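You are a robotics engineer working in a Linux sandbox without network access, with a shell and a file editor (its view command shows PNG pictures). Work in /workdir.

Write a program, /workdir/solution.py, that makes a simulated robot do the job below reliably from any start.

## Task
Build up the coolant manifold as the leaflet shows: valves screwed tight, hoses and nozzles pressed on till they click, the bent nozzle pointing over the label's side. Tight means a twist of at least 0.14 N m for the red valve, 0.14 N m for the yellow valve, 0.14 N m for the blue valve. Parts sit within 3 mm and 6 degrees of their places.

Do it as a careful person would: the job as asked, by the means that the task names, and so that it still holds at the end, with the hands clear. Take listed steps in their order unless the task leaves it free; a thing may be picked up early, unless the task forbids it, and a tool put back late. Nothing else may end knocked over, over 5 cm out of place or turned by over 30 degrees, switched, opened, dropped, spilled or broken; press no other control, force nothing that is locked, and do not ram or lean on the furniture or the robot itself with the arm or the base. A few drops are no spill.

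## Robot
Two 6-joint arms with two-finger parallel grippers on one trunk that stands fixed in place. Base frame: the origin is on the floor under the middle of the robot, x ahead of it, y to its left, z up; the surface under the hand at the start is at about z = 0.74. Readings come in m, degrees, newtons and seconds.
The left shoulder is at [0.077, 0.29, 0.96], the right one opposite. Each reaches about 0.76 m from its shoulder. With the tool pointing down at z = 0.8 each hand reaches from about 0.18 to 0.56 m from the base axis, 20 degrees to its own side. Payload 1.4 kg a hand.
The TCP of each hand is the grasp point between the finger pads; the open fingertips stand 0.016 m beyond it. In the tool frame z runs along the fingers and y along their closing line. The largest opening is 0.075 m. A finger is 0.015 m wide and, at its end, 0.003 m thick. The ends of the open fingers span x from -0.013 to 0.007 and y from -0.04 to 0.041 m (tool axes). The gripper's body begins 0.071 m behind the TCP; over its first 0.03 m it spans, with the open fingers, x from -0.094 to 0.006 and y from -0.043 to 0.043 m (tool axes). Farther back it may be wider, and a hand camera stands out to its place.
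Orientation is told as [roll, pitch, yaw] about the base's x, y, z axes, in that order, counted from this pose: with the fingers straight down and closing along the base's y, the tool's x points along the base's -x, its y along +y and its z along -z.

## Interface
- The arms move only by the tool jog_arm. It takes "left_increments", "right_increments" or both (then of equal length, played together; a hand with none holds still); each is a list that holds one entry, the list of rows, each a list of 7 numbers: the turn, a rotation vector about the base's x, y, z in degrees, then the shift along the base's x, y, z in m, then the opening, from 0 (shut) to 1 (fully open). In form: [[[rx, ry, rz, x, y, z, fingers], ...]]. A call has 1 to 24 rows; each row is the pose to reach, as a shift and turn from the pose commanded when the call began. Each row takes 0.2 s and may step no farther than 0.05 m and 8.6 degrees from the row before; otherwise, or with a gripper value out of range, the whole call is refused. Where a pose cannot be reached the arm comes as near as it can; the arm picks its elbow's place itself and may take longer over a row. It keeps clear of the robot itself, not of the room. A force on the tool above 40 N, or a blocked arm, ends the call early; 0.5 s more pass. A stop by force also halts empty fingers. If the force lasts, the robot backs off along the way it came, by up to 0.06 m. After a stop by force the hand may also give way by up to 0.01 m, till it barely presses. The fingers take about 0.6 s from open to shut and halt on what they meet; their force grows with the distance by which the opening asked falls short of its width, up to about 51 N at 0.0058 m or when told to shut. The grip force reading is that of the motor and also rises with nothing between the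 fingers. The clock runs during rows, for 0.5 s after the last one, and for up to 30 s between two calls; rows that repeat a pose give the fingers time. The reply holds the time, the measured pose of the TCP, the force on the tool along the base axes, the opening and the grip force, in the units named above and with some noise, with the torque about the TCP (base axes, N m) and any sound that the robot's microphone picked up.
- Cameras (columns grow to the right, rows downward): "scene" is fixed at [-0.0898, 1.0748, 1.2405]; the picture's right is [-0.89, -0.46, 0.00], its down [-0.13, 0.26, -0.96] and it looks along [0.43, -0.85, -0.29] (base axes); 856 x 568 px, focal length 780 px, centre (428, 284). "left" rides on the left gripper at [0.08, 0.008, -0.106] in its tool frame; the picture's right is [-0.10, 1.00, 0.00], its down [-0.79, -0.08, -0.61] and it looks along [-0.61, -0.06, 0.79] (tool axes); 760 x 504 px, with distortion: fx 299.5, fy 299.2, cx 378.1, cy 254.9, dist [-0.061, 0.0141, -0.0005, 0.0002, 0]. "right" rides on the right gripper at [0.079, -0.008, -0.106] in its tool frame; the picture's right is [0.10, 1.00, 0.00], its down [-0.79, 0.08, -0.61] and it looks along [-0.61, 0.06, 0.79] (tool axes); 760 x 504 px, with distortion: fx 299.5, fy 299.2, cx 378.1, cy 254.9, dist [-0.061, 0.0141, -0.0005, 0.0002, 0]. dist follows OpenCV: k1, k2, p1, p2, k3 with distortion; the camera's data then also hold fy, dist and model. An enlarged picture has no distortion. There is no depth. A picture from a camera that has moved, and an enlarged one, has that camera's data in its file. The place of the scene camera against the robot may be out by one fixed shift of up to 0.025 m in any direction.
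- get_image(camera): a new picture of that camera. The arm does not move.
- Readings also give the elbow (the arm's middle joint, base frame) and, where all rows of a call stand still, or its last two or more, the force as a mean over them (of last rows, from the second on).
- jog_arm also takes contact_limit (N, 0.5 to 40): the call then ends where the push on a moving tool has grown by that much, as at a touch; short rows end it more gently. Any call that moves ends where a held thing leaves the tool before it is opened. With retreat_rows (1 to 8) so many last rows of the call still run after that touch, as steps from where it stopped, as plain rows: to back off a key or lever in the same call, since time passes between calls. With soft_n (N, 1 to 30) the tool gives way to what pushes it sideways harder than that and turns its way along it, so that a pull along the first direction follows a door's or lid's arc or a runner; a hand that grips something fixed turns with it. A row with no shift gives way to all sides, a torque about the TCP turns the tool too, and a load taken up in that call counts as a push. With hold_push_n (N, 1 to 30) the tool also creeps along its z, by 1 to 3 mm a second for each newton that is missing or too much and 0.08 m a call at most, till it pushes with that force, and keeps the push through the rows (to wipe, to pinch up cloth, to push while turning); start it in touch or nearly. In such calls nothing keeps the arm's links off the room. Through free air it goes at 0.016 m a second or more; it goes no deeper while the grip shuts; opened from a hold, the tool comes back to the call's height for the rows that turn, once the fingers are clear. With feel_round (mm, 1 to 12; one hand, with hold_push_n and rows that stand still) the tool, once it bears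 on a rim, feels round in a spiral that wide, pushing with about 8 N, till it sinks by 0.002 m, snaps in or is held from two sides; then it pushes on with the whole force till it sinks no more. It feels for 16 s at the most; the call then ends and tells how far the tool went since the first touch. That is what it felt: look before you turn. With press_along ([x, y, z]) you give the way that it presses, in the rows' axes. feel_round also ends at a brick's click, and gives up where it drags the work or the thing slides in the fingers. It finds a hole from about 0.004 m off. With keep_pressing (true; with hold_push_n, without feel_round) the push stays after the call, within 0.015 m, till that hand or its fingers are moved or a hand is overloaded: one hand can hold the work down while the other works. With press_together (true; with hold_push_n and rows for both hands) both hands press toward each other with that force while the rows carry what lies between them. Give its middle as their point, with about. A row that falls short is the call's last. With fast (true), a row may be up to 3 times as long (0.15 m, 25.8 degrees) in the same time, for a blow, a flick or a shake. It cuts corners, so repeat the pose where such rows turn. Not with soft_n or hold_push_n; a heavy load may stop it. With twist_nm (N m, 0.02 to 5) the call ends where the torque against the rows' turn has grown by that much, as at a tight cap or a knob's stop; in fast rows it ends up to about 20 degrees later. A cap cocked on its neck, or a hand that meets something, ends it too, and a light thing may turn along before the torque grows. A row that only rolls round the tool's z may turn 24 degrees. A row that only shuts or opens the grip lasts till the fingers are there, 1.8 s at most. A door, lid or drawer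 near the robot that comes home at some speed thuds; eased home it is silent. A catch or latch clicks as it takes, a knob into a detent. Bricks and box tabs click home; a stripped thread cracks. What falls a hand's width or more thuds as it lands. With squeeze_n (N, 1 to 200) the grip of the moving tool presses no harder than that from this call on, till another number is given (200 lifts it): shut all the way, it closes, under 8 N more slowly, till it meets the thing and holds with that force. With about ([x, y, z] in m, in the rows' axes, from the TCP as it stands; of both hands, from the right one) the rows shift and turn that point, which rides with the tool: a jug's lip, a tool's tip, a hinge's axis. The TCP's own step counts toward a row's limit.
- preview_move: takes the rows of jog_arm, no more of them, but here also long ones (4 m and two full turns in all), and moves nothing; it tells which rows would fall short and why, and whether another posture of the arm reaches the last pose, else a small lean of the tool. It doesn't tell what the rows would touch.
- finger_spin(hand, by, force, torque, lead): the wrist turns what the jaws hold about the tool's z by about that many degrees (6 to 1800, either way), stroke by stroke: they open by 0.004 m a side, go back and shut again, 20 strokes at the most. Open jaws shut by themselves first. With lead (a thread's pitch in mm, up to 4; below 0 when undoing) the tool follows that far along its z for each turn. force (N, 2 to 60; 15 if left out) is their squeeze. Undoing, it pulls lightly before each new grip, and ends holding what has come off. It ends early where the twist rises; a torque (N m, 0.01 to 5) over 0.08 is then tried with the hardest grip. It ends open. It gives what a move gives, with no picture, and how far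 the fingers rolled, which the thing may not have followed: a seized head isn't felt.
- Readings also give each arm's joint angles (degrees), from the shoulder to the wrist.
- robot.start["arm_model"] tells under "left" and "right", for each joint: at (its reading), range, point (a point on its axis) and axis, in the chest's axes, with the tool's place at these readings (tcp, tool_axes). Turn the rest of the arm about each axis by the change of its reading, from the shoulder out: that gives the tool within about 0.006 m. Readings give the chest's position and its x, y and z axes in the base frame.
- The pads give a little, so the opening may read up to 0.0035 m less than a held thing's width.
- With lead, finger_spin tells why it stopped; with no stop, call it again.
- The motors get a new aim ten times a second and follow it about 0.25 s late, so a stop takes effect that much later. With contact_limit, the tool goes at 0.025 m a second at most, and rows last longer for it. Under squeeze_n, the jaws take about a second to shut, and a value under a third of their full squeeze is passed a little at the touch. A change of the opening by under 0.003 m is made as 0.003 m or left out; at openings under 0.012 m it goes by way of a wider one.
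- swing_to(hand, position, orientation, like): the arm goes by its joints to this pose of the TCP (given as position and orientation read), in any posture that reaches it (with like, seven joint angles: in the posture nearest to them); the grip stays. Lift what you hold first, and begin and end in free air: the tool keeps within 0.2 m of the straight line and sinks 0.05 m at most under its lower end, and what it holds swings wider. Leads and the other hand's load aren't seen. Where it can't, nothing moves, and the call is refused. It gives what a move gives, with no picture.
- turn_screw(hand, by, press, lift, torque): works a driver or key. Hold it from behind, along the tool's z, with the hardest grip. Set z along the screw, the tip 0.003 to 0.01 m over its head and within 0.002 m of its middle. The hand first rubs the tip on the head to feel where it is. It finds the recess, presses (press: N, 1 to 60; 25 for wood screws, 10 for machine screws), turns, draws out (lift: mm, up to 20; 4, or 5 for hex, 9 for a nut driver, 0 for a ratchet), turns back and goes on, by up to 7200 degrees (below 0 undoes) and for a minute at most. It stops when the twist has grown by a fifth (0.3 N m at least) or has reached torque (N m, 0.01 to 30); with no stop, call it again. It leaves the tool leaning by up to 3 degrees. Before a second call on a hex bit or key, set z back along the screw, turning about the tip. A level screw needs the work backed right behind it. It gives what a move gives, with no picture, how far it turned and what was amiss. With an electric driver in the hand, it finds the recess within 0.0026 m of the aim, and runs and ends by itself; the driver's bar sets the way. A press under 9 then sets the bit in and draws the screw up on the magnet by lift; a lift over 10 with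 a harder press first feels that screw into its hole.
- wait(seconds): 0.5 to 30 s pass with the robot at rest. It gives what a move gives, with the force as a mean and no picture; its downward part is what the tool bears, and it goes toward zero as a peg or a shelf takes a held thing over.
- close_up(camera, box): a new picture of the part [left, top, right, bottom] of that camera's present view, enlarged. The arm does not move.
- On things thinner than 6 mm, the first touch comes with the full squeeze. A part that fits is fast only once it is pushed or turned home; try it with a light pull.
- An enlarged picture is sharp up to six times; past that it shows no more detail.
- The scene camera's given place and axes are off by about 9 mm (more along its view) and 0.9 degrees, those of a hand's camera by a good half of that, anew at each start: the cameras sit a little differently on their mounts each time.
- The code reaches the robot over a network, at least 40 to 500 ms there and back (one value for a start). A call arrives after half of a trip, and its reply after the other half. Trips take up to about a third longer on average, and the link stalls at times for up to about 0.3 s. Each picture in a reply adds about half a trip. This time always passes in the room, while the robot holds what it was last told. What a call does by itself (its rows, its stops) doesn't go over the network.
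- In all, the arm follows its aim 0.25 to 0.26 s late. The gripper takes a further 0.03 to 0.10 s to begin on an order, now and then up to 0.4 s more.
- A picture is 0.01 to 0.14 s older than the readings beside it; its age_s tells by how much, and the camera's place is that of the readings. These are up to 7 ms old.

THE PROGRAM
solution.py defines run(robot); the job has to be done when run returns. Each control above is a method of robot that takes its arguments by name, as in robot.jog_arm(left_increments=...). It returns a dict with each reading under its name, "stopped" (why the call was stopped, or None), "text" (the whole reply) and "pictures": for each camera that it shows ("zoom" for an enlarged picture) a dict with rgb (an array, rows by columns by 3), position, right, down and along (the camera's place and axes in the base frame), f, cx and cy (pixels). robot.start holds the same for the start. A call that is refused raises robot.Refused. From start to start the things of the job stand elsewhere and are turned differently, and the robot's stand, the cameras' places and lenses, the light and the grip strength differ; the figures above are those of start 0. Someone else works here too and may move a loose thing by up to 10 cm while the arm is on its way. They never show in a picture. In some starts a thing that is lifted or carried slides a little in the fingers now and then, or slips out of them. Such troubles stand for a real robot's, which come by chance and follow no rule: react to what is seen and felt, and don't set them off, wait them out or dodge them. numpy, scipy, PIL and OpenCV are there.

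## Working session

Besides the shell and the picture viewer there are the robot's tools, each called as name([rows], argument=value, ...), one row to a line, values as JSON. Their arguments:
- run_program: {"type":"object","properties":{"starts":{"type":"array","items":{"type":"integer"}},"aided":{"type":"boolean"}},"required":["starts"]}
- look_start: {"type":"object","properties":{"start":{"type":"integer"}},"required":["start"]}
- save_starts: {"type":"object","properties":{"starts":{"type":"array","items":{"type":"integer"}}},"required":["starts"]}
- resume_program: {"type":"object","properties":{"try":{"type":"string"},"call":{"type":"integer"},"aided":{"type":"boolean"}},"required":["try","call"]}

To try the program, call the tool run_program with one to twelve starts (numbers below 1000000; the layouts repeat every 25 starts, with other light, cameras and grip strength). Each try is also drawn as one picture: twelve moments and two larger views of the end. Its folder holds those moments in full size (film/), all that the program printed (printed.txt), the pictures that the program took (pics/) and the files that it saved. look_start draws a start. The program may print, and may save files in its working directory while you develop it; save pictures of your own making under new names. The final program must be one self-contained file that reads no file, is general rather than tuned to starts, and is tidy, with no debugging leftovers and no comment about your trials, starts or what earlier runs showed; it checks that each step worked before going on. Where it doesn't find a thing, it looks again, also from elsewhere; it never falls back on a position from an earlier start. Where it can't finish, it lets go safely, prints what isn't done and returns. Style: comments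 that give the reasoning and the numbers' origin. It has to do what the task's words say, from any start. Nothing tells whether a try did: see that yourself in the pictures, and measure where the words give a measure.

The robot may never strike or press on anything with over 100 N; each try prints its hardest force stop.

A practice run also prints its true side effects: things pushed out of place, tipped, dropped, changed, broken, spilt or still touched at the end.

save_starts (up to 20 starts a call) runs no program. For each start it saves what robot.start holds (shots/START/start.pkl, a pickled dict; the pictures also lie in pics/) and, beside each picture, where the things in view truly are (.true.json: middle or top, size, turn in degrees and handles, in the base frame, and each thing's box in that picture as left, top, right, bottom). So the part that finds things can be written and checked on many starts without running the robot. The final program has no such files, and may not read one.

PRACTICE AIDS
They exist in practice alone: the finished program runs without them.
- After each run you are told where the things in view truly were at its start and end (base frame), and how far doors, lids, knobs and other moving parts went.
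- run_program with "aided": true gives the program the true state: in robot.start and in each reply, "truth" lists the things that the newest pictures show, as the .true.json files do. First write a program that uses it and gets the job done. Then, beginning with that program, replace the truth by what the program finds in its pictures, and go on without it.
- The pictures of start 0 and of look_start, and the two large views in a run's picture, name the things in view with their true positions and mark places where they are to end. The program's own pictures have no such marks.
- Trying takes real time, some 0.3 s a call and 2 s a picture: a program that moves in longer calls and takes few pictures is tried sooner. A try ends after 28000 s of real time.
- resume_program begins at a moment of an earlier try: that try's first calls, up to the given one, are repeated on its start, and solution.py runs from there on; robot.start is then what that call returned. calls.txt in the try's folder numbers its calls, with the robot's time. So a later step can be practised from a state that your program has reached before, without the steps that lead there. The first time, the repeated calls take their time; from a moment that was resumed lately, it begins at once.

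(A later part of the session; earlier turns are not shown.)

```bash
cd /workdir/dev; cat job.py
```

```text
from plan import *
#BEGIN

# ---- Looking -------------------------------------------------------------------------------------------------------------

# Out to the side and high up, clear of the bench and of the other arm's work (left arm; the right one is mirrored).
PARK = np.array([35.0, 0.0, 100.0, 70.0, 0.0, 0.0])
# Places, headings and leans of the left hand from which its half of the bench shows in overlapping pictures. They lie
# 0.2 m or more over the bench, and short of the leaflets at the back.
SURVEY = [((0.25, 0.40, 0.97), 10, 0), ((0.44, 0.38, 1.00), 5, 16), ((0.54, 0.30, 1.02), 0, 30),
          ((0.50, 0.07, 1.01), -15, 31), ((0.40, 0.06, 0.97), -10, 14), ((0.28, 0.08, 0.96), -25, 0)]
# What is not found is sought again with those places shifted, and the headings turned, by these amounts.
ELSEWHERE = [((0, 0, 0), 0), ((-0.02, 0.07, 0.01), 15), ((-0.04, -0.05, 0.02), -15)]
RING_POINTS = np.vstack([points for points, _ in RINGS])


def reaches(view, X, *first):
    """How far (pixels) to seek edges in each round of a fit: these millimetres first, then ever less."""
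    return [max(3, round(mm * view.f[0] / X[2, 3] / 1000)) for mm in (*first, 2, 1.2, 0.7, 0.4, 0)]


def align(view, hidden, body, X):
    """Fit something that stands about where X has it, starting both there and from where its colours match best."""
    starts = X, Patch(view, X[:3, 3], hidden).match(body, X, 6)[1]
    return max((fit(view, hidden, body, start, spread(0.8, 0.003), reaches(view, X, 3), X) for start in starts),
               key=lambda tried: tried[2])


def mouth_turn(view, X):
    """A spout that points at the camera hardly shows in the outline, but its mouth does: a dark spot 4.8 mm across in
    the blue. Gives the turn from X that this spot tells, or 0 if it is not in sight."""
    blue = view.map('blue') > 0.5
    _, labels, stats, centres = cv2.connectedComponentsWithStats((~blue).astype(np.uint8), connectivity=4)
    eye, per_mm = inv(X), view.f[0] / X[2, 3] / 1000
    for k in np.flatnonzero((stats[:, 4] > 4 * per_mm ** 2) & (stats[:, 4] < 35 * per_mm ** 2)):
        ray = eye[:3, :3] @ view.ray(centres[k])
        x, y, _ = 1000 * eye[:3, 3] + ray * (SPOUT_HEIGHT - 1000 * eye[2, 3]) / ray[2]
        if abs(np.hypot(x, y) - SPOUT_LENGTH) < 4 and view.rgb[labels == k, 2].mean() < 0.6 * view.rgb[blue, 2].mean():
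            return np.degrees(np.arctan2(-y, -x))
    return 0.0


def viewpoints(arm, attempt):
    side, (shift, turn) = SIDE[arm.hand], ELSEWHERE[attempt % len(ELSEWHERE)]
    return [pose(aiming((heading + turn) * side, lean), np.add(p, shift) * [1, side, 1]) for p, heading, lean in SURVEY]


class Eyes:
    """Moving the arms about the bench, and measuring with their cameras."""

    def __init__(self, robot):
        self.latest = dict(robot.start)
        self.arms = []
        self.arms += [Arm(robot, hand, self.latest, self.arms) for hand in SIDE]
        self.calibration = Calibration(self.arms)
        self.world = World(self.calibration)
        self.last_seen, self.lost, self.fast = {}, set(KINDS), set()
        # For each part, how often it has been laid aside, missed or found too hard to take, and sought in vain.
        self.laid, self.missed, self.vain = (dict.fromkeys(KINDS, 0) for _ in range(3))

    def route(self, arm, q):
        """A way to q with room for the hand and its load; empty fingers may be anywhere between shut and open."""
        balls = [padded(hand_balls(gap)) for gap in ([arm.gap] if arm.load else {0.01, arm.gap, arm.opening * 0.075})]
        return self.world.route(arm, q, np.vstack(balls + ([balls_of(arm.load, arm.hold)] if arm.load else [])))

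    def park(self, arm):
        home = PARK * [SIDE[arm.hand], 1, 1, 1, 1, 1]
        if np.abs(arm.q - home).max() > 12:
            arm.follow(self.route(arm, home) if self.calibration.place is not None else [home])

    def travel(self, arm, T, hold=2):
        """Go to this pose round all that is known to be in the way, with the other arm parked. A part is carried at 0.15 m
        a second, so that it won't roll far if it slips. Friction leaves a free arm under 10 mm short; one that stays 20 mm
        off after three goes has met something."""
        self.park(self.arms[arm is self.arms[0]])
        q = arm.joints(T)
        for metres, degrees in ((0.007, 2), (0.012, 3.5), (0.02, 6)):
            arm.follow(self.route(arm, q), hold=hold, step=0.03 if arm.load else 0.045)
            self.check_load(arm)
            if near(arm.tool, arm.fk(q), metres, degrees):
                return
            note('travel missed', arm.q - q, arm.force)
            arm.anchored = False
        self.world.blocked.append(T)
        arm.follow(self.world.rise(arm, arm.q, hand_balls(arm.gap)))
        raise Trouble('the %s arm does not get through' % arm.hand)

    def check_load(self, arm):
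        """Every part is 6 mm thick or more wherever it is held, so shut fingers are empty."""
        if arm.load and arm.gap < 0.003:
            kind, arm.load = arm.load, None
            self.last_seen[kind] = arm.tool[:3, 3]
            self.lose(kind, 'is not in the fingers')

    def lose(self, kind, how):
        """The part has to be sought; till it is found, its old place still counts as taken."""
        self.lost.add(kind)
        self.fast.discard(kind)
        self.laid[kind] = 0
        raise Trouble('the %s %s' % (kind.name, how))

    def calibrate(self, arm):
        """Five enlarged pictures of the rings, from postures as unlike each other as can be, which tells the joints' errors
        apart. They are picked from random ones that keep the hand 0.19 m over the bench."""
        rng, n = np.random.default_rng(0), 4000
        R = (turned(UP, rng.uniform(-80, 80, n)) @ turned([1.0, 0, 0], rng.uniform(-35, 35, n))
             @ turned([0, -1.0, 0], rng.uniform(-10, 60, n)) @ DOWN)
        camera = self.world.manifold[:3, 3] + 0.035 * UP - (R @ unit([-0.25, 0, 1])) * rng.uniform(0.24, 0.34, (n, 1))
        T = pose(R, camera - R @ arm.mount[:3, 3])
        q, margin = arm.ik(T)
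        q = q[(margin > 12) & (q[:, 2] > 45) & (T[:, 2, 3] > 0.93) & (camera[:, 2] > 0.92) & (T[:, 0, 3] > 0.27)]
        used = [sighting[0] for sighting in self.calibration.sightings[arm]] + [arm.q]
        for _ in range(5):
            used.append(q[norm(q[:, None] - np.array(used), axis=2).min(1).argmax()])
        for q in sorted(used[-5:], key=lambda q: q[5]):
            arm.follow([q], hold=3)
            border = 0.03 if len(self.calibration.sightings[arm]) < 3 else 0.015
            view = arm.look(apply(self.world.manifold, RING_POINTS), border)
            rings = find_rings(view)
            if rings:
                self.calibration.add(view, *rings)

    def overlook(self, arm, attempt):
        """Pictures of this arm's half of the bench; those that show the rings go into the calibration."""
        self.park(self.arms[arm is self.arms[0]])
        views = []
        for T in viewpoints(arm, attempt):
            arm.follow([ik(arm.hand, T)[0]], hold=3)
            views.append(arm.look())
            rings = find_rings(views[-1])
            if rings:
                self.calibration.add(views[-1], *rings)
        arm.tips = find_tips(views)
        return views

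    def survey(self):
        """Each arm looks over its half of the bench and measures its own errors; then the parts and all else are mapped."""
        views, waiting = [], list(self.arms)
        self.park(self.arms[0])
        for attempt, arm in itertools.product(range(len(ELSEWHERE)), self.arms):
            if arm in waiting:
                views += self.overlook(arm, attempt)
                if self.calibration.place is not None:
                    self.calibrate(arm)
                if len(self.calibration.sightings[arm]) >= 4:
                    waiting.remove(arm)
        if waiting:
            raise Trouble('the %s hand\'s camera does not find the manifold' % waiting[0].hand)
        self.take_stock(views)

    def fixed_mask(self, view, pixels=2):
        """The pixels of the manifold and of what is built on it."""
        return grown(silhouette(view, self.world.fixed_body(), inv(view.camera) @ self.world.manifold), pixels)

    def note_place(self, kind, T):
        """Enter where a part is: standing on its seat, or loose."""
        world, own = self.world, inv(self.world.manifold) @ T
        for places in (world.loose, world.placed):
            places.pop(kind, None)
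        if norm(own[:3, 3] - resting(kind)[:3, 3]) < 0.009 and own[2, 2] > 0.9:
            world.placed[kind] = resting(kind, turn_of(own))
        else:
            world.loose[kind] = T
        self.last_seen[kind] = apply(T, kind.middle)
        self.lost.discard(kind)
        self.vain[kind] = 0

    def take_stock(self, views):
        """Find the parts; whatever else hides the bench is clutter."""
        for kind, seen in find_parts([(view, view.hidden | self.fixed_mask(view)) for view in views]).items():
            self.note_place(kind, seen.pose)
        for view in views:
            known = self.fixed_mask(view, 0)
            for kind, T in self.world.loose.items():
                known |= silhouette(view, kind.body, inv(view.camera) @ T)
            self.world.clutter.add(view, grown(known, 3) | grown(view.hidden, 3))

    def blind(self, view, kind):
        """The pixels that tell nothing about a loose part: those of the hand and of the manifold, but for where the part's
        colours show in front of a piece of the manifold that has other colours. Brass and yellow look alike, the inlet
        is brass, and the manifold is dark grey but for the top of its block."""
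        X, fixed = inv(view.camera) @ self.world.manifold, self.fixed_mask(view)
        per_mm, colours = view.f[0] / norm(X[:3, 3]) / 1000, {colour for _, colour in kind.body if colour}
        shows = np.maximum.reduce([evidence(view, colour) for colour in colours]) > 0.5
        if kind.family == 'hose':
            top = [piece for piece in self.world.fixed_body() if piece[1]] + [(block([-16, 16], [-102, 102], [BLOCK_TOP]), None)]
            shows &= silhouette(view, top, X) > 0
        colours |= {'brass', 'yellow'} if colours & {'brass', 'yellow'} else set()
        alike = [piece for piece in self.world.fixed_body() + [(INLET, 'brass')] if piece[1] in colours]
        alike = grown(silhouette(view, alike, X), 2 * per_mm)
        own = cv2.morphologyEx((shows > alike).astype(np.uint8), cv2.MORPH_OPEN, np.ones((round(3 * per_mm) + 1,) * 2, np.uint8))
        return view.hidden | (fixed & (alike | (grown(own, 2 + 3 * per_mm) == 0)))

    def lies_at(self, kind, seen):
        """Whether a reading is of the place where this part is known to lie; parts are 22 mm thick."""
        known = kind in self.world.loose and kind not in self.lost
        return known and norm(apply(self.world.loose[kind], kind.middle) - seen.middle) < 0.018

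    def namesakes(self, seen):
        """The other parts of that colour that are known to lie where this reading is."""
        return [other for other in KINDS if other is not seen.kind and other.colour == seen.kind.colour
                and self.lies_at(other, seen)]

    def astray(self, kind, view):
        """Readings of a part that may lie any way up, and on or against something; with the pixels that were left out."""
        hidden = self.blind(view, kind)
        for other, T in self.world.loose.items():
            if other.colour == kind.colour and other not in self.lost:
                hidden |= grown(silhouette(view, other.body, inv(view.camera) @ T), 3)
        return [seen for uv in spots(view, kind.colour, hidden, anywhere=True)
                for seen in identify(view, uv, [kind], hidden, TABLE + 0.028) if seen.good], hidden

    def seek(self, kind, pictures):
        """The best readings of a lost part as these pictures come in; it may also have stayed on its seat. A reading counts
        a quarter more where that part is known to lie. A plain way of lying takes two pictures; an odd one has to be a
        quarter better, and takes pictures from both hands."""
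        alike = [other for other in KINDS if other.colour == kind.colour and other not in self.world.built]
        seats = [self.world.manifold @ resting(kind, turn) for turn in range(0, 1 if kind.round else 360, 30)]
        plain, plain_views, odd, odd_views = [], [], [], []
        for view in pictures:
            plain_views.append((view, view.hidden | self.fixed_mask(view)))
            plain += readings(*plain_views[-1], alike) + on_seat(*plain_views[-1], kind, seats)
            more, hidden = self.astray(kind, view)
            odd_views.append((view, hidden))
            odd = sorted(odd, key=lambda seen: -seen.support)[:4] + more
            show('search', view, [(kind.body, seen.X) for seen in more], hidden)
            for seen in plain:
                seen.compare(plain_views)
                seen.support *= 1.25 if self.lies_at(seen.kind, seen) else 1
            for seen in odd:
                seen.plumb(odd_views)
                seen.support /= 1.25
            best = assign([seen for seen in plain + odd if seen.good or seen.kind is not kind], alike).get(kind)
            if best and len(plain_views) > (len(SURVEY) if best in odd else 1):
                yield best

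    def tour(self, spot, attempt):
        """Pictures of the whole bench, those that show this spot best first."""
        for arm in sorted(self.arms, key=lambda arm: -SIDE[arm.hand] * spot[1]):
            arm.opening = 1.0
            poses = [shifted(T, 0.03 * UP) for T in viewpoints(arm, attempt)]
            for T in sorted(poses, key=lambda T: -unit(apply(inv(T @ arm.mount), spot)) @ unit([0, -0.25, 1])):
                self.travel(arm, T, hold=3)
                yield arm.look()

    def search(self, kind):
        """Look for a part that is not where it was. It takes a reading that explains half a nozzle's pixels (80); only
        after a round in vain may that be where another part was thought to lie."""
        spot = self.last_seen.setdefault(kind, self.world.manifold[:3, 3])
        for seen in self.seek(kind, self.tour(spot, self.vain[kind])):
            if seen.support > 80 and (self.vain[kind] or not self.namesakes(seen)):
                note('found', kind.name, 1000 * seen.middle, 1000 * (seen.middle - spot), np.round([seen.cover, seen.edges, seen.support], 2), 'tilt', round(np.degrees(np.arccos(seen.pose[2, 2]))))
                self.lost.update(self.namesakes(seen))
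                self.note_place(kind, seen.pose)
                return self.world.clutter.forget(apply(seen.pose, kind.points))
        self.vain[kind] += 1
        raise Trouble('the %s is nowhere to be seen' % kind.name)

    def recheck(self, view, kind):
        """The best reading of a loose part in a picture of its place, or None if that is hidden, and the share of it that
        is in view. A part that neither lies nor stands on the bench has a less sure height."""
        T = self.world.loose[kind]
        X, level = inv(view.camera) @ T, apply(T, kind.middle)[2]
        raised, middle = T[2, 2] < 0.95 and level > TABLE + 0.018, apply(X, kind.middle)
        hidden = self.blind(view, kind) if raised else view.hidden | self.fixed_mask(view)
        for other, place in self.world.loose.items():
            Y = inv(view.camera) @ place
            if other is not kind and other not in self.lost and (
                    other.colour == kind.colour or apply(Y, other.middle)[2] < middle[2] - 0.025):
                hidden |= silhouette(view, other.body, Y)
        patch, uv = Patch(view, middle, hidden), view.project(middle)
        visible = patch.judge(kind.body, X)[2]
        if visible < 0.25:
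            return None, visible
        degrees, metres = (10, 0.006) if raised else ([4, 4, 10], [0.005, 0.005, 0.0025])
        seen = max((refine(kind, view, start, hidden, degrees, metres, first=5) for start in (X, patch.slide(kind, T, 10)[1])),
                   key=lambda seen: seen.merit)

        def best(*others):
            return max(seen, *others, refine(seen.kind, view, seen.X, hidden, 12, first=5), key=lambda seen: seen.merit)

        # After a poor fit, and for a nozzle that may have rocked over, all ways of lying get their chance. A hose that fits
        # none of them may be another one, lying there; failing that, the part may lean on something.
        if min(seen.cover, seen.edges) < 0.7 or not (kind.round or raised):
            seen = best(*identify(view, uv, [kind], hidden))
        if seen.edges < 0.65 and kind in HOSES:
            rivals = identify(view, uv, [hose for hose in HOSES if hose is not kind and hose in self.world.loose], hidden)
            seen = best(*[rival for rival in rivals if min(rival.edges, rival.visible) > 0.75 and is_lying(rival.pose)])
        if min(seen.cover, seen.edges) < 0.7 and seen.kind is kind:
            note('doubt', np.round([seen.cover, seen.edges, seen.visible], 2))
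            seen = best(*identify(view, uv, [kind], hidden, max(level, TABLE + 0.017)))
        show('sight', view, [(seen.kind.body, seen.X)], hidden)
        return seen, visible

    def sight(self, arm, kind):
        """Measure a loose part in an enlarged picture of where it should be; gives whether that worked. If its place is in
        plain view and the part is not there, someone has moved it, or it has rolled."""
        T = self.world.loose[kind]
        seen, visible = self.recheck(arm.look(apply(T, kind.points), 0.018), kind)
        if not seen:
            note('sight', kind.name, 'hidden')
            return False
        note('sight', kind.name, seen.good, np.round([seen.cover, seen.edges, seen.visible], 2), np.round(1000 * (seen.middle - apply(T, kind.middle)), 1), 'tilt', round(np.degrees(np.arccos(seen.pose[2, 2]))), 'z', round(1000 * seen.middle[2], 1))
        if seen.good and not self.namesakes(seen):
            self.note_place(seen.kind, seen.pose)
            if seen.kind is not kind:
                del self.world.loose[kind]
                self.lose(kind, 'has been mixed up with the ' + seen.kind.name)
        elif visible > 0.5:
            self.lose(kind, 'is not where it was')
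        return seen.good

    def feel(self, arm, view, hidden=0, again=False):
        """Measure how the part sits in the fingers, which hold its axis in the plane midway between them. The first
        picture, over the plain bench, is the surest; later ones only follow a slide or a turn between the pads."""
        kind, H = arm.load, arm.hold
        if not again:
            into_plane = Rotation.align_vectors([H[:3, 2] * [1, 0, 1]], [H[:3, 2]])[0].as_matrix()
            H = pose(into_plane @ H[:3, :3], H[:3, 3] * [1, 0, 1])
        across, pad, zero = H[1, :3], apply(inv(H), [PAD, 0, 0.004]), np.zeros(3)
        depth = np.cross(across, UP)
        # Its freedoms, per degree and mm: a turn between the pads, about its axis and out of their plane; three shifts.
        ways = np.array([np.radians(np.r_[axis, np.cross(pad, axis)]) for axis in (across, UP, depth)]
                        + [np.r_[zero, axis] / 1000 for axis in (UP, depth, across)])
        free = np.array([1, 0.01 if kind.round else 1, 1, 1, 1, 1])
        wide, narrow = free * [5, 6, 1, 3, 3, 0.7], free * [1.5, 0.5, 0.03, 2, 0.15, 0.02]
        starts = [(swing, slide, wide) for swing, slide in ((0, 0), (-12, 0), (12, 0), (0, -6), (0, 6), (-25, 0), (25, 0))]
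        hidden = silhouette(view, gripper(view.gap, 0.5), inv(arm.mount)) | hidden
        best = None
        for swing, slide, sigma in [(0, 0, narrow)] * again + starts:
            X = nudge(inv(arm.mount) @ H, swing * ways[0] + slide * ways[3])
            tried = fit(view, hidden, kind.body, X, (ways.T * sigma ** 2) @ ways, reaches(view, X, 4, 3))
            best = tried if best is None or tried[2] > best[2] + (0.25 if again else 0.08) else best
            if best[2] > (0.4 if again else 0.8):
                break
        X, _, share = best
        show('held', view, [(kind.body, X)], hidden)
        note('held', kind.name, round(share, 2), np.round(np.linalg.solve(ways.T, departure(H, arm.mount @ X)), 1), 'gap', arm.gap)
        if share > (0.4 if again else 0.55):
            arm.hold = arm.mount @ X
        elif not again:
            raise Trouble('the %s sits oddly in the fingers' % kind.name)

    def locate(self, view, M, kind, hidden):
        """The manifold's pose as this picture shows it round the part's seat, starting from M."""
        centre = seat_of(kind)
        X = inv(view.camera) @ M @ centre
        body = placed([piece for piece in self.world.fixed_body() if piece[1]], inv(centre))
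        X1, _, share = align(view, hidden, body, X)
        show('seat', view, [(body, X1)], hidden)
        note('  seat', round(share, 2), np.round(1000 * departure(X, X1), 1))
        return view.camera @ X1 @ inv(centre) if share > 0.4 else M

    def aim(self, arm, M, apart=True):
        """One enlarged picture of the held part and of what it goes onto, so that the arm's errors cancel between them."""
        kind = arm.load
        target = apply(M @ seat_of(kind), lathe([(-25, 16), (10, 16)], 8))
        view = arm.look(np.vstack([target, apply(arm.tool @ arm.hold, kind.points)]), 0.008)
        if apart:
            self.feel(arm, view, grown(silhouette(view, self.world.fixed_body(), inv(view.camera) @ M), 5), again=True)
        held = silhouette(view, kind.body, inv(arm.mount) @ arm.hold)
        return self.locate(view, M, kind, grown(view.hidden | held, 3))

    def nearer_columns(self, view, M, kind):
        """The pixels of the fitted parts that stand nearer to the camera than this one; all stand in a row along y."""
        X = inv(view.camera) @ M
        away = {other: abs(inv(X)[1, 3] - seat_of(other)[1, 3]) for other in KINDS}
        nearer = [piece for other, T in self.world.built.items() if away[other] < away[kind]
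                  for piece in placed(other.body, T)]
        return grown(silhouette(view, nearer, X), 6)

    def gauge(self, arm, kind, M):
        """Measure a part that stands on its seat and is not yet done; returns the manifold's pose as this arm sees it."""
        guess = self.world.placed[kind]
        view = arm.look(np.vstack([apply(M @ guess, kind.points), apply(M @ guess, lathe([(-20, 16)], 8))]), 0.008)
        whole = placed([piece for piece in self.world.fixed_body() if piece[1]], inv(guess)) + kind.body
        X = inv(view.camera) @ M @ guess
        X = align(view, view.hidden, whole, X)[0]
        M = self.locate(view, view.camera @ X @ inv(guess), kind, grown(view.hidden | silhouette(view, kind.body, X), 5))
        # A part that has clicked stands true; one that merely rests there may lean by some degrees.
        X, hidden = inv(view.camera) @ M @ guess, view.hidden | self.nearer_columns(view, M, kind)
        lean, off = (1, 0.0007) if kind in self.fast else (3, 0.0015)
        prior = spread([lean, lean, 0.01 if kind.round else 12], [off, off, 0.003])
        starts = [pose(p=dz * UP) for dz in (0, -0.002, 0.002)] if kind.round else about_z([0, -7, 7, -20, 20])
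        X, _, share = max((fit(view, hidden, kind.body, X @ start, prior, reaches(view, X, 3)) for start in starts),
                          key=lambda tried: tried[2])
        if kind is NOZZLES[2]:
            note('  mouth', mouth_turn(view, X))
            X = X @ about_z(mouth_turn(view, X))
        _, cover, visible = Patch(view, X[:3, 3], hidden).judge(kind.body, X)
        show('gauge', view, [(kind.body, X)], hidden)
        if visible < 0.15:
            raise Trouble('the %s cannot be seen from here' % kind.name)
        # In the fingers' shade a part shows less of its colour and of its edges, but an empty seat shows next to none.
        if share < 0.28 or cover < 0.15 or share + cover < 0.72:
            note('gauge failed', share, cover)
            self.lose(kind, 'no longer stands on its seat')
        # Distances along the line of sight are the least sure, so the part is moved along it onto the seat's axis.
        T, eye = inv(M) @ view.camera @ X, apply(inv(M), view.camera[:3, 3])
        sight, off = apply(T, kind.middle) - eye, T[:3, 3] - seat_of(kind)[:3, 3]
        T = self.world.placed[kind] = shifted(T, -sight * (off[:2] @ sight[:2]) / (sight[:2] @ sight[:2] + 0.02 ** 2))
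        note('gauge', np.round([share, cover, visible], 2), np.round(1000 * off, 1), np.round(1000 * (T[:3, 3] - seat_of(kind)[:3, 3]), 1), 'tilt', round(np.degrees(np.arccos(min(1, T[2, 2]))), 1), 'turn', round(turn_of(T), 1))
        return M
```

```bash
cd /workdir/dev; cat hands.py
```

```text
from job import *
#BEGIN

# ---- The steps of the work -----------------------------------------------------------------------------------------------

# A valve counts as tight at this twist (N m) over the arm's own friction: the task's 0.14, and 0.06 for the reading's
# scatter. The fingers' slip at a squeeze of 38 N limits it to about 0.4.
TIGHT = 0.2


class Hands(Eyes):
    """The single steps of the work."""

    def approach(self, kind, plan):
        """Go over a loose part and look at it, till what plan makes of that no longer changes. Gives that choice, and
        whether the last look has shown the part."""
        choice = plan(self.world, self.arms, kind)
        arm = choice.arm
        for _ in range(3):
            aimed, (outlook, gap) = choice.over, plan_outlook(self.world, kind, choice)
            arm.opening = gap / 0.075
            self.travel(arm, outlook, hold=3)
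            measured = self.sight(arm, kind)
            choice = kind in self.world.loose and plan(self.world, [arm], kind, aimed)
            if not choice:
                raise Trouble('the %s lies otherwise than it seemed to' % kind.name)
            if near(choice.over, aimed):
                break
        return choice, measured

    def drag(self, kind):
        """Draw a part that lies too far off, or hard by something, some centimetres toward the robot, under a finger that
        presses on it with 2 N. It is then sought between where rolling and where sliding would have brought it."""
        choice = self.approach(kind, plan_drag)[0]
        arm, tool = choice.arm, choice.tool
        note('drag', kind.name, arm.hand, round(choice.cost, 1), 1000 * choice.pull, 'q', arm.ik(tool)[0].round())
        arm.opening = 0.0
        self.travel(arm, choice.over)
        arm.settle(shifted(tool, 0.012 * UP), tolerance=0.004, tries=2)
        note('  down', np.round(1000 * arm.miss(tool), 1), arm.force)
        peek(arm, 'down')
        path = np.array([arm.joints(P) for P in [tool, *between(tool, shifted(tool, choice.pull), 0.006)]])
        pressing = path + 2 * yielding(path, np.zeros((len(path), 3)))[0]
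        arm.follow([path[0], pressing[0]], hold=1)
        note('  bears', np.round(1000 * arm.miss(tool), 1), arm.force)
        peek(arm, 'on')
        arm.follow(pressing, hold=1)
        note('  pulled', np.round(1000 * arm.miss(tool), 1), arm.force)
        peek(arm, 'pulled')
        arm.line(shifted(arm.tool, 0.045 * UP), hold=1)
        self.note_place(kind, shifted(self.world.loose[kind], 0.7 * choice.pull))
        self.missed[kind] = 0
        if not self.sight(arm, kind):
            self.lost.add(kind)

    def pick(self, kind, plan, limit):
        """Take a loose part by the grasp that plan gives, unless a close look puts its cost well over the limit, and lift
        it; gives the arm that holds it. The fingers come down in stages, each mended from the readings: to 22 mm (a part's
        thickness) over the grasp, to 8 mm, and home."""
        choice, measured = self.approach(kind, plan)
        if choice.cost > limit + 3:
            self.missed[kind] += 1
            raise Trouble('the %s is harder to take than it seemed' % kind.name)
        arm = choice.arm
        T, tool, over = self.world.loose[kind], choice.tool, choice.over
        note('pick', kind.name, arm.hand, 'cost', round(choice.cost, 1), 'gap', round(choice.gap, 3), 'slant', round(np.degrees(np.arcsin(tool[2, 1]))), 'lean', round(np.degrees(np.arccos(-T[:3, 2] @ tool[:3, 2]))), 'skew', round(norm(rotvec((inv(T) @ choice.gripped)[:3, :3]))), 'q', arm.ik(tool)[0].round())
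        arm.opening, way = choice.gap / 0.075, way_in(tool)
        if not near(arm.tool, over):
            self.travel(arm, over)
        # A slanted grasp scoops the part up. The lower finger has to touch it first, and to stay on the bench: if the
        # upper one touches first, the part rolls under it and lifts the soft arm.
        scoop = abs(tool[2, 1]) > 0.15 and is_lying(T)
        tool = shifted(tool, scoop * 0.2 * (choice.gap - choice.width) * np.sign(tool[2, 1]) * tool[:3, 1])
        start = max(0.022, (over[2, 3] - tool[2, 3]) - 0.025)
        for height, tolerance, tries in ((start, 0.002, 3), (0.008, 0.003, 1), (0.0, 0.0013, 2)):
            arm.settle(shifted(tool, height * way), tolerance=tolerance, tries=tries)
            note('  down', np.round(1000 * arm.miss(shifted(tool, height * way)), 1), self.latest['stopped'] or '', arm.force)
        peek(arm, 'down')
        if norm(arm.miss(tool)) > 0.015:
            self.missed[kind] += 1
            arm.line(over)
            raise Trouble('the fingers do not get down to the %s' % kind.name)
        if scoop:
            arm.play([arm.bearing(tool, np.zeros(3))(1.5)], hold=1)
            note('  bears', np.round(1000 * arm.miss(tool), 1), arm.force)
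            for gap in np.arange(choice.gap - 0.004, choice.width - 0.002, -0.004):
                arm.grip(gap)
            peek(arm, 'closing')
        arm.grip(0.0, rows=3, squeeze_n=200)
        note('  shut', arm.gap, choice.width, np.round(1000 * arm.miss(tool), 1), arm.force)
        peek(arm, 'shut')
        # The pads give 1.5 mm; where they are nearer together than that, they have only nipped the part's rim.
        if arm.gap < (choice.width - 0.0027 if scoop and kind.family == 'nozzle' else 0.003):
            arm.grip(choice.gap)
            arm.line(over)
            self.missed[kind] += 1
            if not measured:
                self.lost.add(kind)
            raise Trouble('the fingers missed the %s' % kind.name)
        arm.load, arm.hold = kind, inv(arm.tool) @ choice.gripped
        arm.hold[1, 3] -= apply(arm.hold, choice.height * UP)[1]
        del self.world.loose[kind]
        arm.line(shifted(arm.tool, 0.06 * UP), step=0.012, hold=2)
        self.check_load(arm)
        peek(arm, 'lifted')
        return arm

    def lay_aside(self, arm):
        """Lay the held part on a free place before the manifold, turned so that it can be taken for fitting. If the hand
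        can't lay it flat, one end goes down first. The fingers open only a little till they are off it, so as not to roll
        it."""
        kind = arm.load
        for pitch in (0, -15, 15, -30, 30, -50, 50):
            T = plan_laying(self.world, self.arms, arm, kind, arm.hold, pitch)
            if T is not None:
                break
        else:
            raise Trouble('there is no room to lay the %s down' % kind.name)
        tool = T @ inv(arm.hold)
        note('lay', kind.name, 1000 * apply(T, kind.middle), 'heading', round(np.degrees(np.arctan2(T[1, 2], T[0, 2]))), 'q', arm.ik(tool)[0].round())
        self.travel(arm, shifted(tool, 0.035 * UP), hold=1)
        for height in (0.012, 0.005, 0.001):
            arm.settle(shifted(tool, height * UP), tolerance=0.001, tries=1)
        note('  laid', np.round(1000 * arm.miss(tool), 1), arm.force)
        arm.relax()
        self.check_load(arm)
        self.note_place(kind, settled(kind, arm.tool @ arm.hold))
        arm.load, self.missed[kind] = None, 0
        self.laid[kind] += 1
        arm.grip(arm.gap + 0.007, rows=2)
        arm.opening = min(1.0, (arm.gap + 0.010) / 0.075)
        arm.line(shifted(arm.tool, 0.045 * way_in(arm.tool)), step=0.012)

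    def put(self, arm):
        """Set the held part into its port or onto its ball, see that it has gone in, and let it stand there; a nozzle is
        pressed home at once. The mouths take about 1.5 mm of error, so the aim is renewed from 12 and from 4 mm over
        them."""
        kind = arm.load
        self.feel(arm, arm.look(apply(arm.tool @ arm.hold, kind.points), 0.008))
        cost, turn = fitting(self.world, arm, kind, inv(arm.hold)[None])
        note('put', kind.name, cost, turn)
        if not np.isfinite(cost[0]):
            raise Trouble('the %s cannot be fitted as it is held' % kind.name)
        M, seat = self.world.manifold, seat_of(kind) @ about_z(turn[0])
        mouth, rest, arm.clicked = DEPTHS[kind.family], RESTS[kind.family], False
        short, back = 0.0, -unit((M @ seat @ inv(arm.hold))[:3, 2] * [1, 1, 0])

        def goal(height):
            return shifted(M @ seat @ inv(arm.hold), height * UP + short * back)

        def go(height, **options):
            arm.settle(goal(height), point=arm.hold[:3, 3], **options)
            self.check_load(arm)
            note('  at %.0f' % (1000 * height), 1000 * error(), arm.force, 'click' * arm.clicked)

        def error():
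            return (arm.tool @ arm.hold - M @ seat)[:3, 3]

        self.travel(arm, goal(mouth + 0.028), hold=1)
        go(mouth + 0.012, tolerance=0.003, tries=2)
        M = self.aim(arm, M)
        # A picture is least sure along its line of sight, so that is the way along which further tries are spread.
        for short in np.array([0.6 * (kind.family != 'valve'), 1.8, 3.0, -1.0, 1.0, -2.2]) / 1000:
            go(mouth + 0.004, tolerance=0.001, tries=3)
            M = self.aim(arm, M)
            for _ in range(3):
                go(mouth + 0.0015, tolerance=0.0009, tries=2)
                if norm((error() - short * back)[:2]) < 0.0012:
                    break
            for height in np.linspace(mouth, rest - 0.002, 4 if kind.family == 'hose' else 3)[1:]:
                go(height, tolerance=0.0005, tries=1)
            # Friction may hold the soft arm up before the part is down; a few newtons settle that.
            for force in (2, 4):
                if error()[2] > rest + 0.0015:
                    press = arm.bearing(goal(rest), arm.hold[:3, 3])
                    arm.play([press(force)] * 2 + [press(0.5)], hold=1)
                    note('  nudged', force, 1000 * error(), arm.force, 'click' * arm.clicked)
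            M = self.aim(arm, M, apart=False)
            off = error()
            note('  in?', 1000 * off)
            # On the rim it stands 4 mm or more higher than when it is in; beside the seat it is over 5 mm off.
            if arm.clicked or off[2] < rest + 0.0025 and norm(off[:2]) < 0.005:
                if kind.family == 'nozzle':
                    self.press(arm, M @ seat)
                return self.let_go(arm, M, kind.round)
            arm.line(shifted(arm.tool, (mouth + 0.005 - off[2]) * UP), hold=1)
        arm.line(shifted(arm.tool, 0.03 * UP))
        raise Trouble('the %s does not go onto its seat' % kind.name)

    def let_go(self, arm, M, judge=True):
        """Let go of a part on its seat, and judge it if it has clicked."""
        kind, turn = arm.load, turn_of(inv(M) @ arm.tool @ arm.hold)
        if arm.clicked and kind.family != 'valve':
            self.fast.add(kind)
        self.world.placed[kind] = seat_of(kind) @ about_z(turn) if kind in self.fast else resting(kind, turn)
        self.last_seen[kind], arm.load = apply(arm.tool @ arm.hold, kind.middle), None
        arm.relax()
        arm.grip(TOP_GAP, rows=2)
        if judge and kind in self.fast:
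            self.gauge(arm, kind, M)
            self.approve(arm, kind)

    def approve(self, arm, kind, metres=0.0018, degrees=2.5):
        """A part is done if it has clicked, and was seen to sit and to point right. What is left of the task's 3 mm and
        6 degrees is for the picture's error."""
        T = self.world.placed[kind]
        sits, points = (T - seat_of(kind))[2, 3] < metres, kind.round or abs(off_turn(kind, turn_of(T))) < degrees
        if kind in self.fast and sits and points:
            self.world.built[kind] = seat_of(kind) @ about_z(turn_of(self.world.placed.pop(kind)))
            self.withdraw(arm)
        return kind in self.world.built

    def withdraw(self, arm):
        """Take the open fingers off a standing part; 55 mm is more than any part stands up between them."""
        arm.line(shifted(arm.tool, 0.055 * way_out(arm.tool)), step=0.012)

    def straddle(self, arm, kind, G, M):
        """Bring the open fingers round a standing part, to the grasp G in its frame. The part is measured on the way and
        there; gives the manifold's pose as this arm sees it."""
        def goal():
            return M @ shifted(seat_of(kind), (self.world.placed[kind] - seat_of(kind))[2, 3] * UP) @ G

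        if not near(arm.tool, goal(), 0.03, 35):
            for other in self.arms:
                if norm((other.tool - goal())[:3, 3]) < 0.05:
                    self.withdraw(other)
            out = way_out(goal()) * (kind.length - G[2, 3] + 0.025)
            arm.opening = WIDE_GAP / 0.075
            self.travel(arm, shifted(goal(), out), hold=3)
            M = self.gauge(arm, kind, M)
            arm.opening = TOP_GAP / 0.075
            arm.settle(shifted(goal(), 0.5 * out), tolerance=0.003, tries=2)
        arm.line(goal(), step=0.01, hold=2)
        if arm.miss(goal())[2] > 0.012:
            self.withdraw(arm)
            raise Trouble('a finger has come down on the %s' % kind.name)
        return self.gauge(arm, kind, M)

    def nearest_arm(self, kind):
        place = apply(self.world.manifold, seat_of(kind)[:3, 3])
        return min(self.arms, key=lambda arm: norm(arm.tool[:3, 3] - place))

    def screw(self, kind):
        """Turn a valve down stroke by stroke, till the fingers slip on it under a twist over the one asked for, and it is
        seen to be down. A leaning hand can't roll about the valve's axis, so all joints carry it round."""
        plan = plan_screwing(self.world, self.arms, kind, self.nearest_arm(kind))
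        if not plan:
            raise Trouble('there is no room to turn the %s' % kind.name)
        arm, lean, first, last = plan
        note('screw', kind.name, arm.hand, lean, first, last)
        M, seat = self.world.manifold, seat_of(kind)

        def height():
            return (self.world.placed[kind] - seat)[2, 3]

        def facing():
            return turn_of(inv(M) @ arm.tool @ pose(DOWN))

        def hold(heading):
            return grasp(heading, lean, TOP_HOLDS['valve'], across=-0.006)

        def sweep(to, below=0.0, **options):
            """Turn the hand about the valve to this heading; gives the twist that it meets there."""
            nonlocal heading
            headings = np.linspace(heading, to, 2 + int(abs(to - heading) / 7.8))[1:]
            tool = M @ shifted(seat, (height() - below) * UP) @ hold(headings)
            heading = to if arm.follow(arm.ik(tool)[0], **options) else facing()
            return arm.twist((M @ seat)[:3, 3])

        def stroke(free, squeeze):
            """One stroke, pressing 1.5 mm down so that the thread takes; whether it ended tight. Slipping fingers walk off
            the valve, so within 1.2 mm of home the twist is read every 35 degrees. It has to be high twice running."""
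            sweep(first, hold=1)
            arm.opening, high, options = 0.0, 0, dict(first=2, squeeze_n=squeeze)
            while heading > last + 5 and high < 2:
                leg = min(heading - last, 15 if high else max(35, 360 * (height() - 0.0012) / PITCH))
                twist = sweep(heading - leg, 0.0015, hold=1, **options) - free
                note('  leg', round(leg), round(twist, 2), arm.gap, arm.force, 1000 * (arm.tool - M @ seat @ grasp(heading, lean, TOP_HOLDS['valve'] + height(), across=-0.006))[:3, 3])
                if arm.gap < 0.012:
                    break
                high, options = high + 1 if twist > TIGHT else 0, {}
                self.world.placed[kind][2, 3] -= np.clip(height(), 0, PITCH * leg / 360)
            arm.grip(VALVE_GAP)
            return high == 2

        heading = gauged = np.clip(facing(), last + 30, first - 30)
        M = self.straddle(arm, kind, hold(heading), M)
        # What the open hand meets is the joints' friction. The squeeze (N) goes up only if the valve won't come tight.
        free = np.clip(sweep(heading - 25, hold=1), 0, 0.15)
        note('  free', round(free, 2))
        for squeeze in (38, 38, 45, 50, 50):
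            tight = any(stroke(free, squeeze) for _ in range(2 + int(height() / PITCH * 360 / (first - last))))
            sweep(gauged, hold=2)
            M = self.gauge(arm, kind, M)
            if tight and height() < 0.0015:
                self.world.built[kind] = seat
                del self.world.placed[kind]
                return self.withdraw(arm)
            self.world.placed[kind][2, 3] = seat[2, 3] + np.clip(height(), 0, 0.006)
        raise Trouble('the %s does not come tight' % kind.name)

    def press(self, arm, seat):
        """Press the held part down in ever harder pulses, up to the task's 30 N, till it clicks; a hose needs more than a
        nozzle. If it never clicks, a pull of 6 N tells whether it is fast all the same: a loose part comes up with the
        hand. A nozzle gives to a pull by some millimetres, so it gets a last push after that."""
        kind, point = arm.load, arm.hold[:3, 3]
        before = apply(arm.tool, point)
        press = arm.bearing(pose(arm.tool[:3, :3], arm.tool[:3, 3] + (seat[:3, 3] - before) * [1, 1, 0]), point)
        for force in (14, 18, 22, 26, 30)[kind.family == 'hose':]:
            arm.play([press(force)] * 3 + [press(1)])
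            note('  pressed', force, 1000 * (apply(arm.tool, point) - before), arm.force, 'click' * arm.clicked, arm.gap)
            self.check_load(arm)
            if arm.clicked or kind in self.fast:
                return
            if seat[2, 3] - apply(arm.tool, point)[2] > 0.008:
                break
        low = apply(arm.tool, point)[2]
        arm.play([press(0), press(-3), press(-6)], hold=2, step=0.02)
        note('  pulled', round(1000 * (apply(arm.tool, point)[2] - low), 1), arm.force, self.latest['stopped'] or '', arm.gap)
        self.check_load(arm)
        if apply(arm.tool, point)[2] - low > 0.006:
            self.world.placed.pop(kind, None)
            arm.line(shifted(arm.tool, 0.02 * UP), hold=2)
            raise Trouble('the %s came off at a light pull' % kind.name)
        arm.play([press(0)] + [press(18)] * 3 + [press(1)])
        self.fast.add(kind)

    def press_from_above(self, kind):
        """Take a part that stands on its ball from above, turn it to point as it should, and press it home. A long turn
        takes several grips."""
        M, height = self.world.manifold, TOP_HOLDS[kind.family]
        for _ in range(6):
            plan = plan_pressing(self.world, self.arms, kind, turn_of(self.world.placed[kind]), self.nearest_arm(kind))
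            if not plan:
                break
            arm, lean, start, low, high = plan
            note('above', kind.name, arm.hand, lean, start, low, high)
            M = self.straddle(arm, kind, grasp(start, lean, height, 0.007), M)
            if self.approve(arm, kind):
                return
            T = self.world.placed[kind]
            turn = 0.0 if kind.round else np.clip(-off_turn(kind, turn_of(T)), low - start, high - start)
            upright = M @ pose(p=T[:3, 3])
            arm.settle(upright @ grasp(start, lean, height, 0.007), tolerance=0.0012, tries=3)
            arm.load, arm.hold, arm.clicked = kind, inv(arm.tool) @ upright @ about_z(turn_of(T)), False
            arm.grip(0.0, rows=3, squeeze_n=200)
            note('  shut', arm.gap, 'turn', round(turn, 1), 1000 * arm.miss(upright @ grasp(start, lean, height, 0.007)))
            self.check_load(arm)
            if abs(turn) > 1:
                tool = upright @ about_z(np.linspace(0, turn, 2 + int(abs(turn) / 7))[1:]) @ inv(upright) @ arm.tool
                arm.follow(arm.ik(shifted(tool, -0.001 * UP))[0], hold=2)
            if kind not in self.fast or (T - seat_of(kind))[2, 3] > 0.001:
                self.press(arm, M @ seat_of(kind))
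            self.let_go(arm, M)
            if kind in self.world.built:
                return
        raise Trouble('the %s does not come to sit and point right' % kind.name)


# ---- The job -------------------------------------------------------------------------------------------------------------

# A part takes two to six steps, and a few more for each time that it is moved or slips. This many mean it won't work.
TRIES = 30
# A grasp that costs more than this is so slanted or so shallow that the part may squirt out of the closing fingers.
RISKY = 15


class Job(Hands):
    """The order of the work, and what to do when a step fails."""

    def move_aside(self, kind):
        """Take the part in whatever way is safest, and lay it down where it is easy to take for fitting. If that is risky
        or has failed, it is only drawn a little way into the open. Over 0.63 m from both shoulders even a poor drag will
        do, as a miss might push the part out of reach."""
        choice, drag = plan_any(self.world, self.arms, kind), plan_drag(self.world, self.arms, kind)
        far = min(norm((self.last_seen[kind] - shoulder)[:2]) for shoulder in SHOULDER.values()) > 0.63
        limit = np.clip(drag.cost + 5, RISKY - 2, RISKY + 5 if far else np.inf) - 5 * self.missed[kind] if drag else np.inf
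        note('aside', kind.name, choice and round(choice.cost, 1), drag and round(drag.cost, 1))
        if drag and (not choice or choice.cost > limit):
            self.drag(kind)
        else:
            self.lay_aside(self.pick(kind, plan_any, limit))

    def make_room(self, kind, place):
        """Move the loose part that lies nearest to this place, other than this kind; 0.16 m is the length of the hand."""
        distances = {other: norm(apply(T, other.middle) - place) for other, T in self.world.loose.items()}
        for other in sorted(distances, key=distances.get):
            if other is not kind and distances[other] < 0.16 and plan_any(self.world, self.arms, other):
                return self.move_aside(other)
        raise Trouble('no hand can get at the %s' % kind.name)

    def seat_blocked(self, kind):
        """Whether no hand has room at this part's seat, at any lean at which the part can be taken off the bench."""
        costs = [lean_costs(self.world, arm, kind, HOLDS[kind.family][0] / 1000) for arm in self.arms]
        return np.isinf(np.array(costs)[:, LEANS > kind.tilt - 40]).all()

    def pick_early(self):
        """Fetch, while that is still easy, one part that the parts fitted before it would put out of reach."""
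        waiting = [kind for kind in KINDS if kind not in self.world.built]
        for n, kind in enumerate(waiting):
            if n and kind in self.world.loose:
                later = self.world.supposing(built={other: seat_of(other) for other in waiting[:n]})
                now, then = plan_any(self.world, self.arms, kind), plan_any(later, self.arms, kind)
                if now and (not then or then.cost > now.cost + 3):
                    note('early', kind.name, now.cost, then and then.cost)
                    self.move_aside(kind)
                    return True
        return False

    def advance(self, kind, tries):
        """One step toward having this part fast, from wherever it is now."""
        world = self.world
        for arm in self.arms:
            if arm.load:
                return self.lay_aside(arm)
        for other in KINDS:
            if other in self.lost and (other is kind or not self.vain[other]):
                return self.search(other)
        if kind in world.placed:
            return self.screw(kind) if kind.family == 'valve' else self.press_from_above(kind)
        if tries < 4 and kind in COLUMNS[0]:
            for _ in range(4):
                if not self.pick_early():
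                    break
        # A risky grasp for fitting is taken only once laying the part down has not helped.
        direct, limit = plan_direct(world, self.arms, kind), RISKY + 12 * self.laid[kind] - 5 * self.missed[kind]
        note('next', kind.name, direct and round(direct.cost, 1), limit)
        if direct and direct.cost < limit:
            self.put(self.pick(kind, plan_direct, limit))
        elif not (plan_any(world, self.arms, kind) or plan_drag(world, self.arms, kind)):
            self.make_room(kind, self.last_seen[kind])
        elif self.seat_blocked(kind):
            self.make_room(kind, apply(world.manifold, seat_of(kind)[:3, 3]) - [0.08, 0, 0])
        else:
            self.move_aside(kind)

    def fit_part(self, kind):
        """Work on a part till it is done. A step that could not even begin may rest on a false reading of where the
        part is, so it is sought anew. The third such step ends the work, as does a search in vain from all places."""
        idle = 0
        for tries in range(TRIES):
            if kind in self.world.built or idle == 3 or self.vain[kind] >= len(ELSEWHERE):
                break
            clock = self.latest['time']
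            try:
                self.advance(kind, tries)
            except Trouble as trouble:
                print('Trying again: %s.' % trouble)
                note('TROUBLE', trouble)
                if self.latest['time'] == clock:
                    idle += 1
                    self.lost.add(kind)
            checkpoint(self, '%03d' % STATE['n'])
        if kind not in self.world.built:
            raise Trouble('the %s could not be fitted' % kind.name)

    def inspect(self, kind):
        """A last look at a nozzle, with the fingertips 45 mm over it. If a later step has moved it, it no longer counts as
        done; as this is a second measurement of a part that has passed, it is given more of the tolerance."""
        tools = self.world.manifold @ seat_of(kind) @ grasp(np.arange(-40, 41, 20.0), 20.0, 0.05, 0.06)
        arm = max(self.arms, key=lambda arm: arm.ik(tools)[1].max() + 10 * (arm is self.nearest_arm(kind)))
        arm.opening = 1.0
        self.travel(arm, tools[arm.ik(tools)[1].argmax()], hold=3)
        self.world.placed[kind] = self.world.built.pop(kind)
        self.gauge(arm, kind, self.world.manifold)
        self.approve(arm, kind, 0.003, 4.2)

    def build(self):
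        """The leaflet's order: valves, hoses, nozzles. A nozzle in its place vouches for all that is under it. Mending one
        may brush its neighbour, so the last looks go round till all three have passed in a row."""
        for kind in KINDS:
            self.fit_part(kind)
        passed = 0
        for kind in 4 * NOZZLES:
            try:
                self.inspect(kind)
            except Trouble as trouble:
                print('At the last look: %s.' % trouble)
                note('TROUBLE', trouble)
            passed = passed + 1 if kind in self.world.built else 1
            self.fit_part(kind)
            if passed == len(NOZZLES):
                break

    def free_hand(self, arm):
        """Lay a held part down; where no place is found, lower it as far as there is room and let go of it there. Fingers
        that stand round a part on its seat are opened and taken off it."""
        if arm.load:
            try:
                return self.lay_aside(arm)
            except Trouble as trouble:
                print('While laying a part down: %s.' % trouble)
        if arm.load:
            tools = shifted(arm.tool, np.outer(np.arange(0, 0.5, 0.004), -UP))
            room = self.world.clearance(arm, tools, np.vstack([hand_balls(arm.gap), balls_of(arm.load, arm.hold)]))
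            arm.line(tools[max(0, (room > 0).argmin() - 1)], hold=1)
        elif not any(norm(arm.tool[:3, 3] - self.last_seen[kind]) < 0.05 for kind in self.world.placed):
            return
        arm.load = None
        arm.grip(TOP_GAP, rows=2)
        self.withdraw(arm)

    def wind_up(self):
        """However far the work has got: leave the hands empty and clear of it, and say what is not done."""
        for step, arm in itertools.product((self.free_hand, self.park), self.arms):
            try:
                step(arm)
            except Trouble as trouble:
                print('While taking the %s hand away: %s.' % (arm.hand, trouble))
        undone = [kind.name for kind in KINDS if kind not in self.world.built]
        print('Not done: the %s.' % ', the '.join(undone) if undone else 'All nine parts are fitted and checked.')


def run(robot):
    job = Job(robot)
    try:
        job.survey()
        job.build()
    except Exception as trouble:  # Whatever has gone wrong, the hands still have to let go and get clear.
        print('The work ends early: %s.' % trouble)
        note(traceback.format_exc())
    job.wind_up()
```

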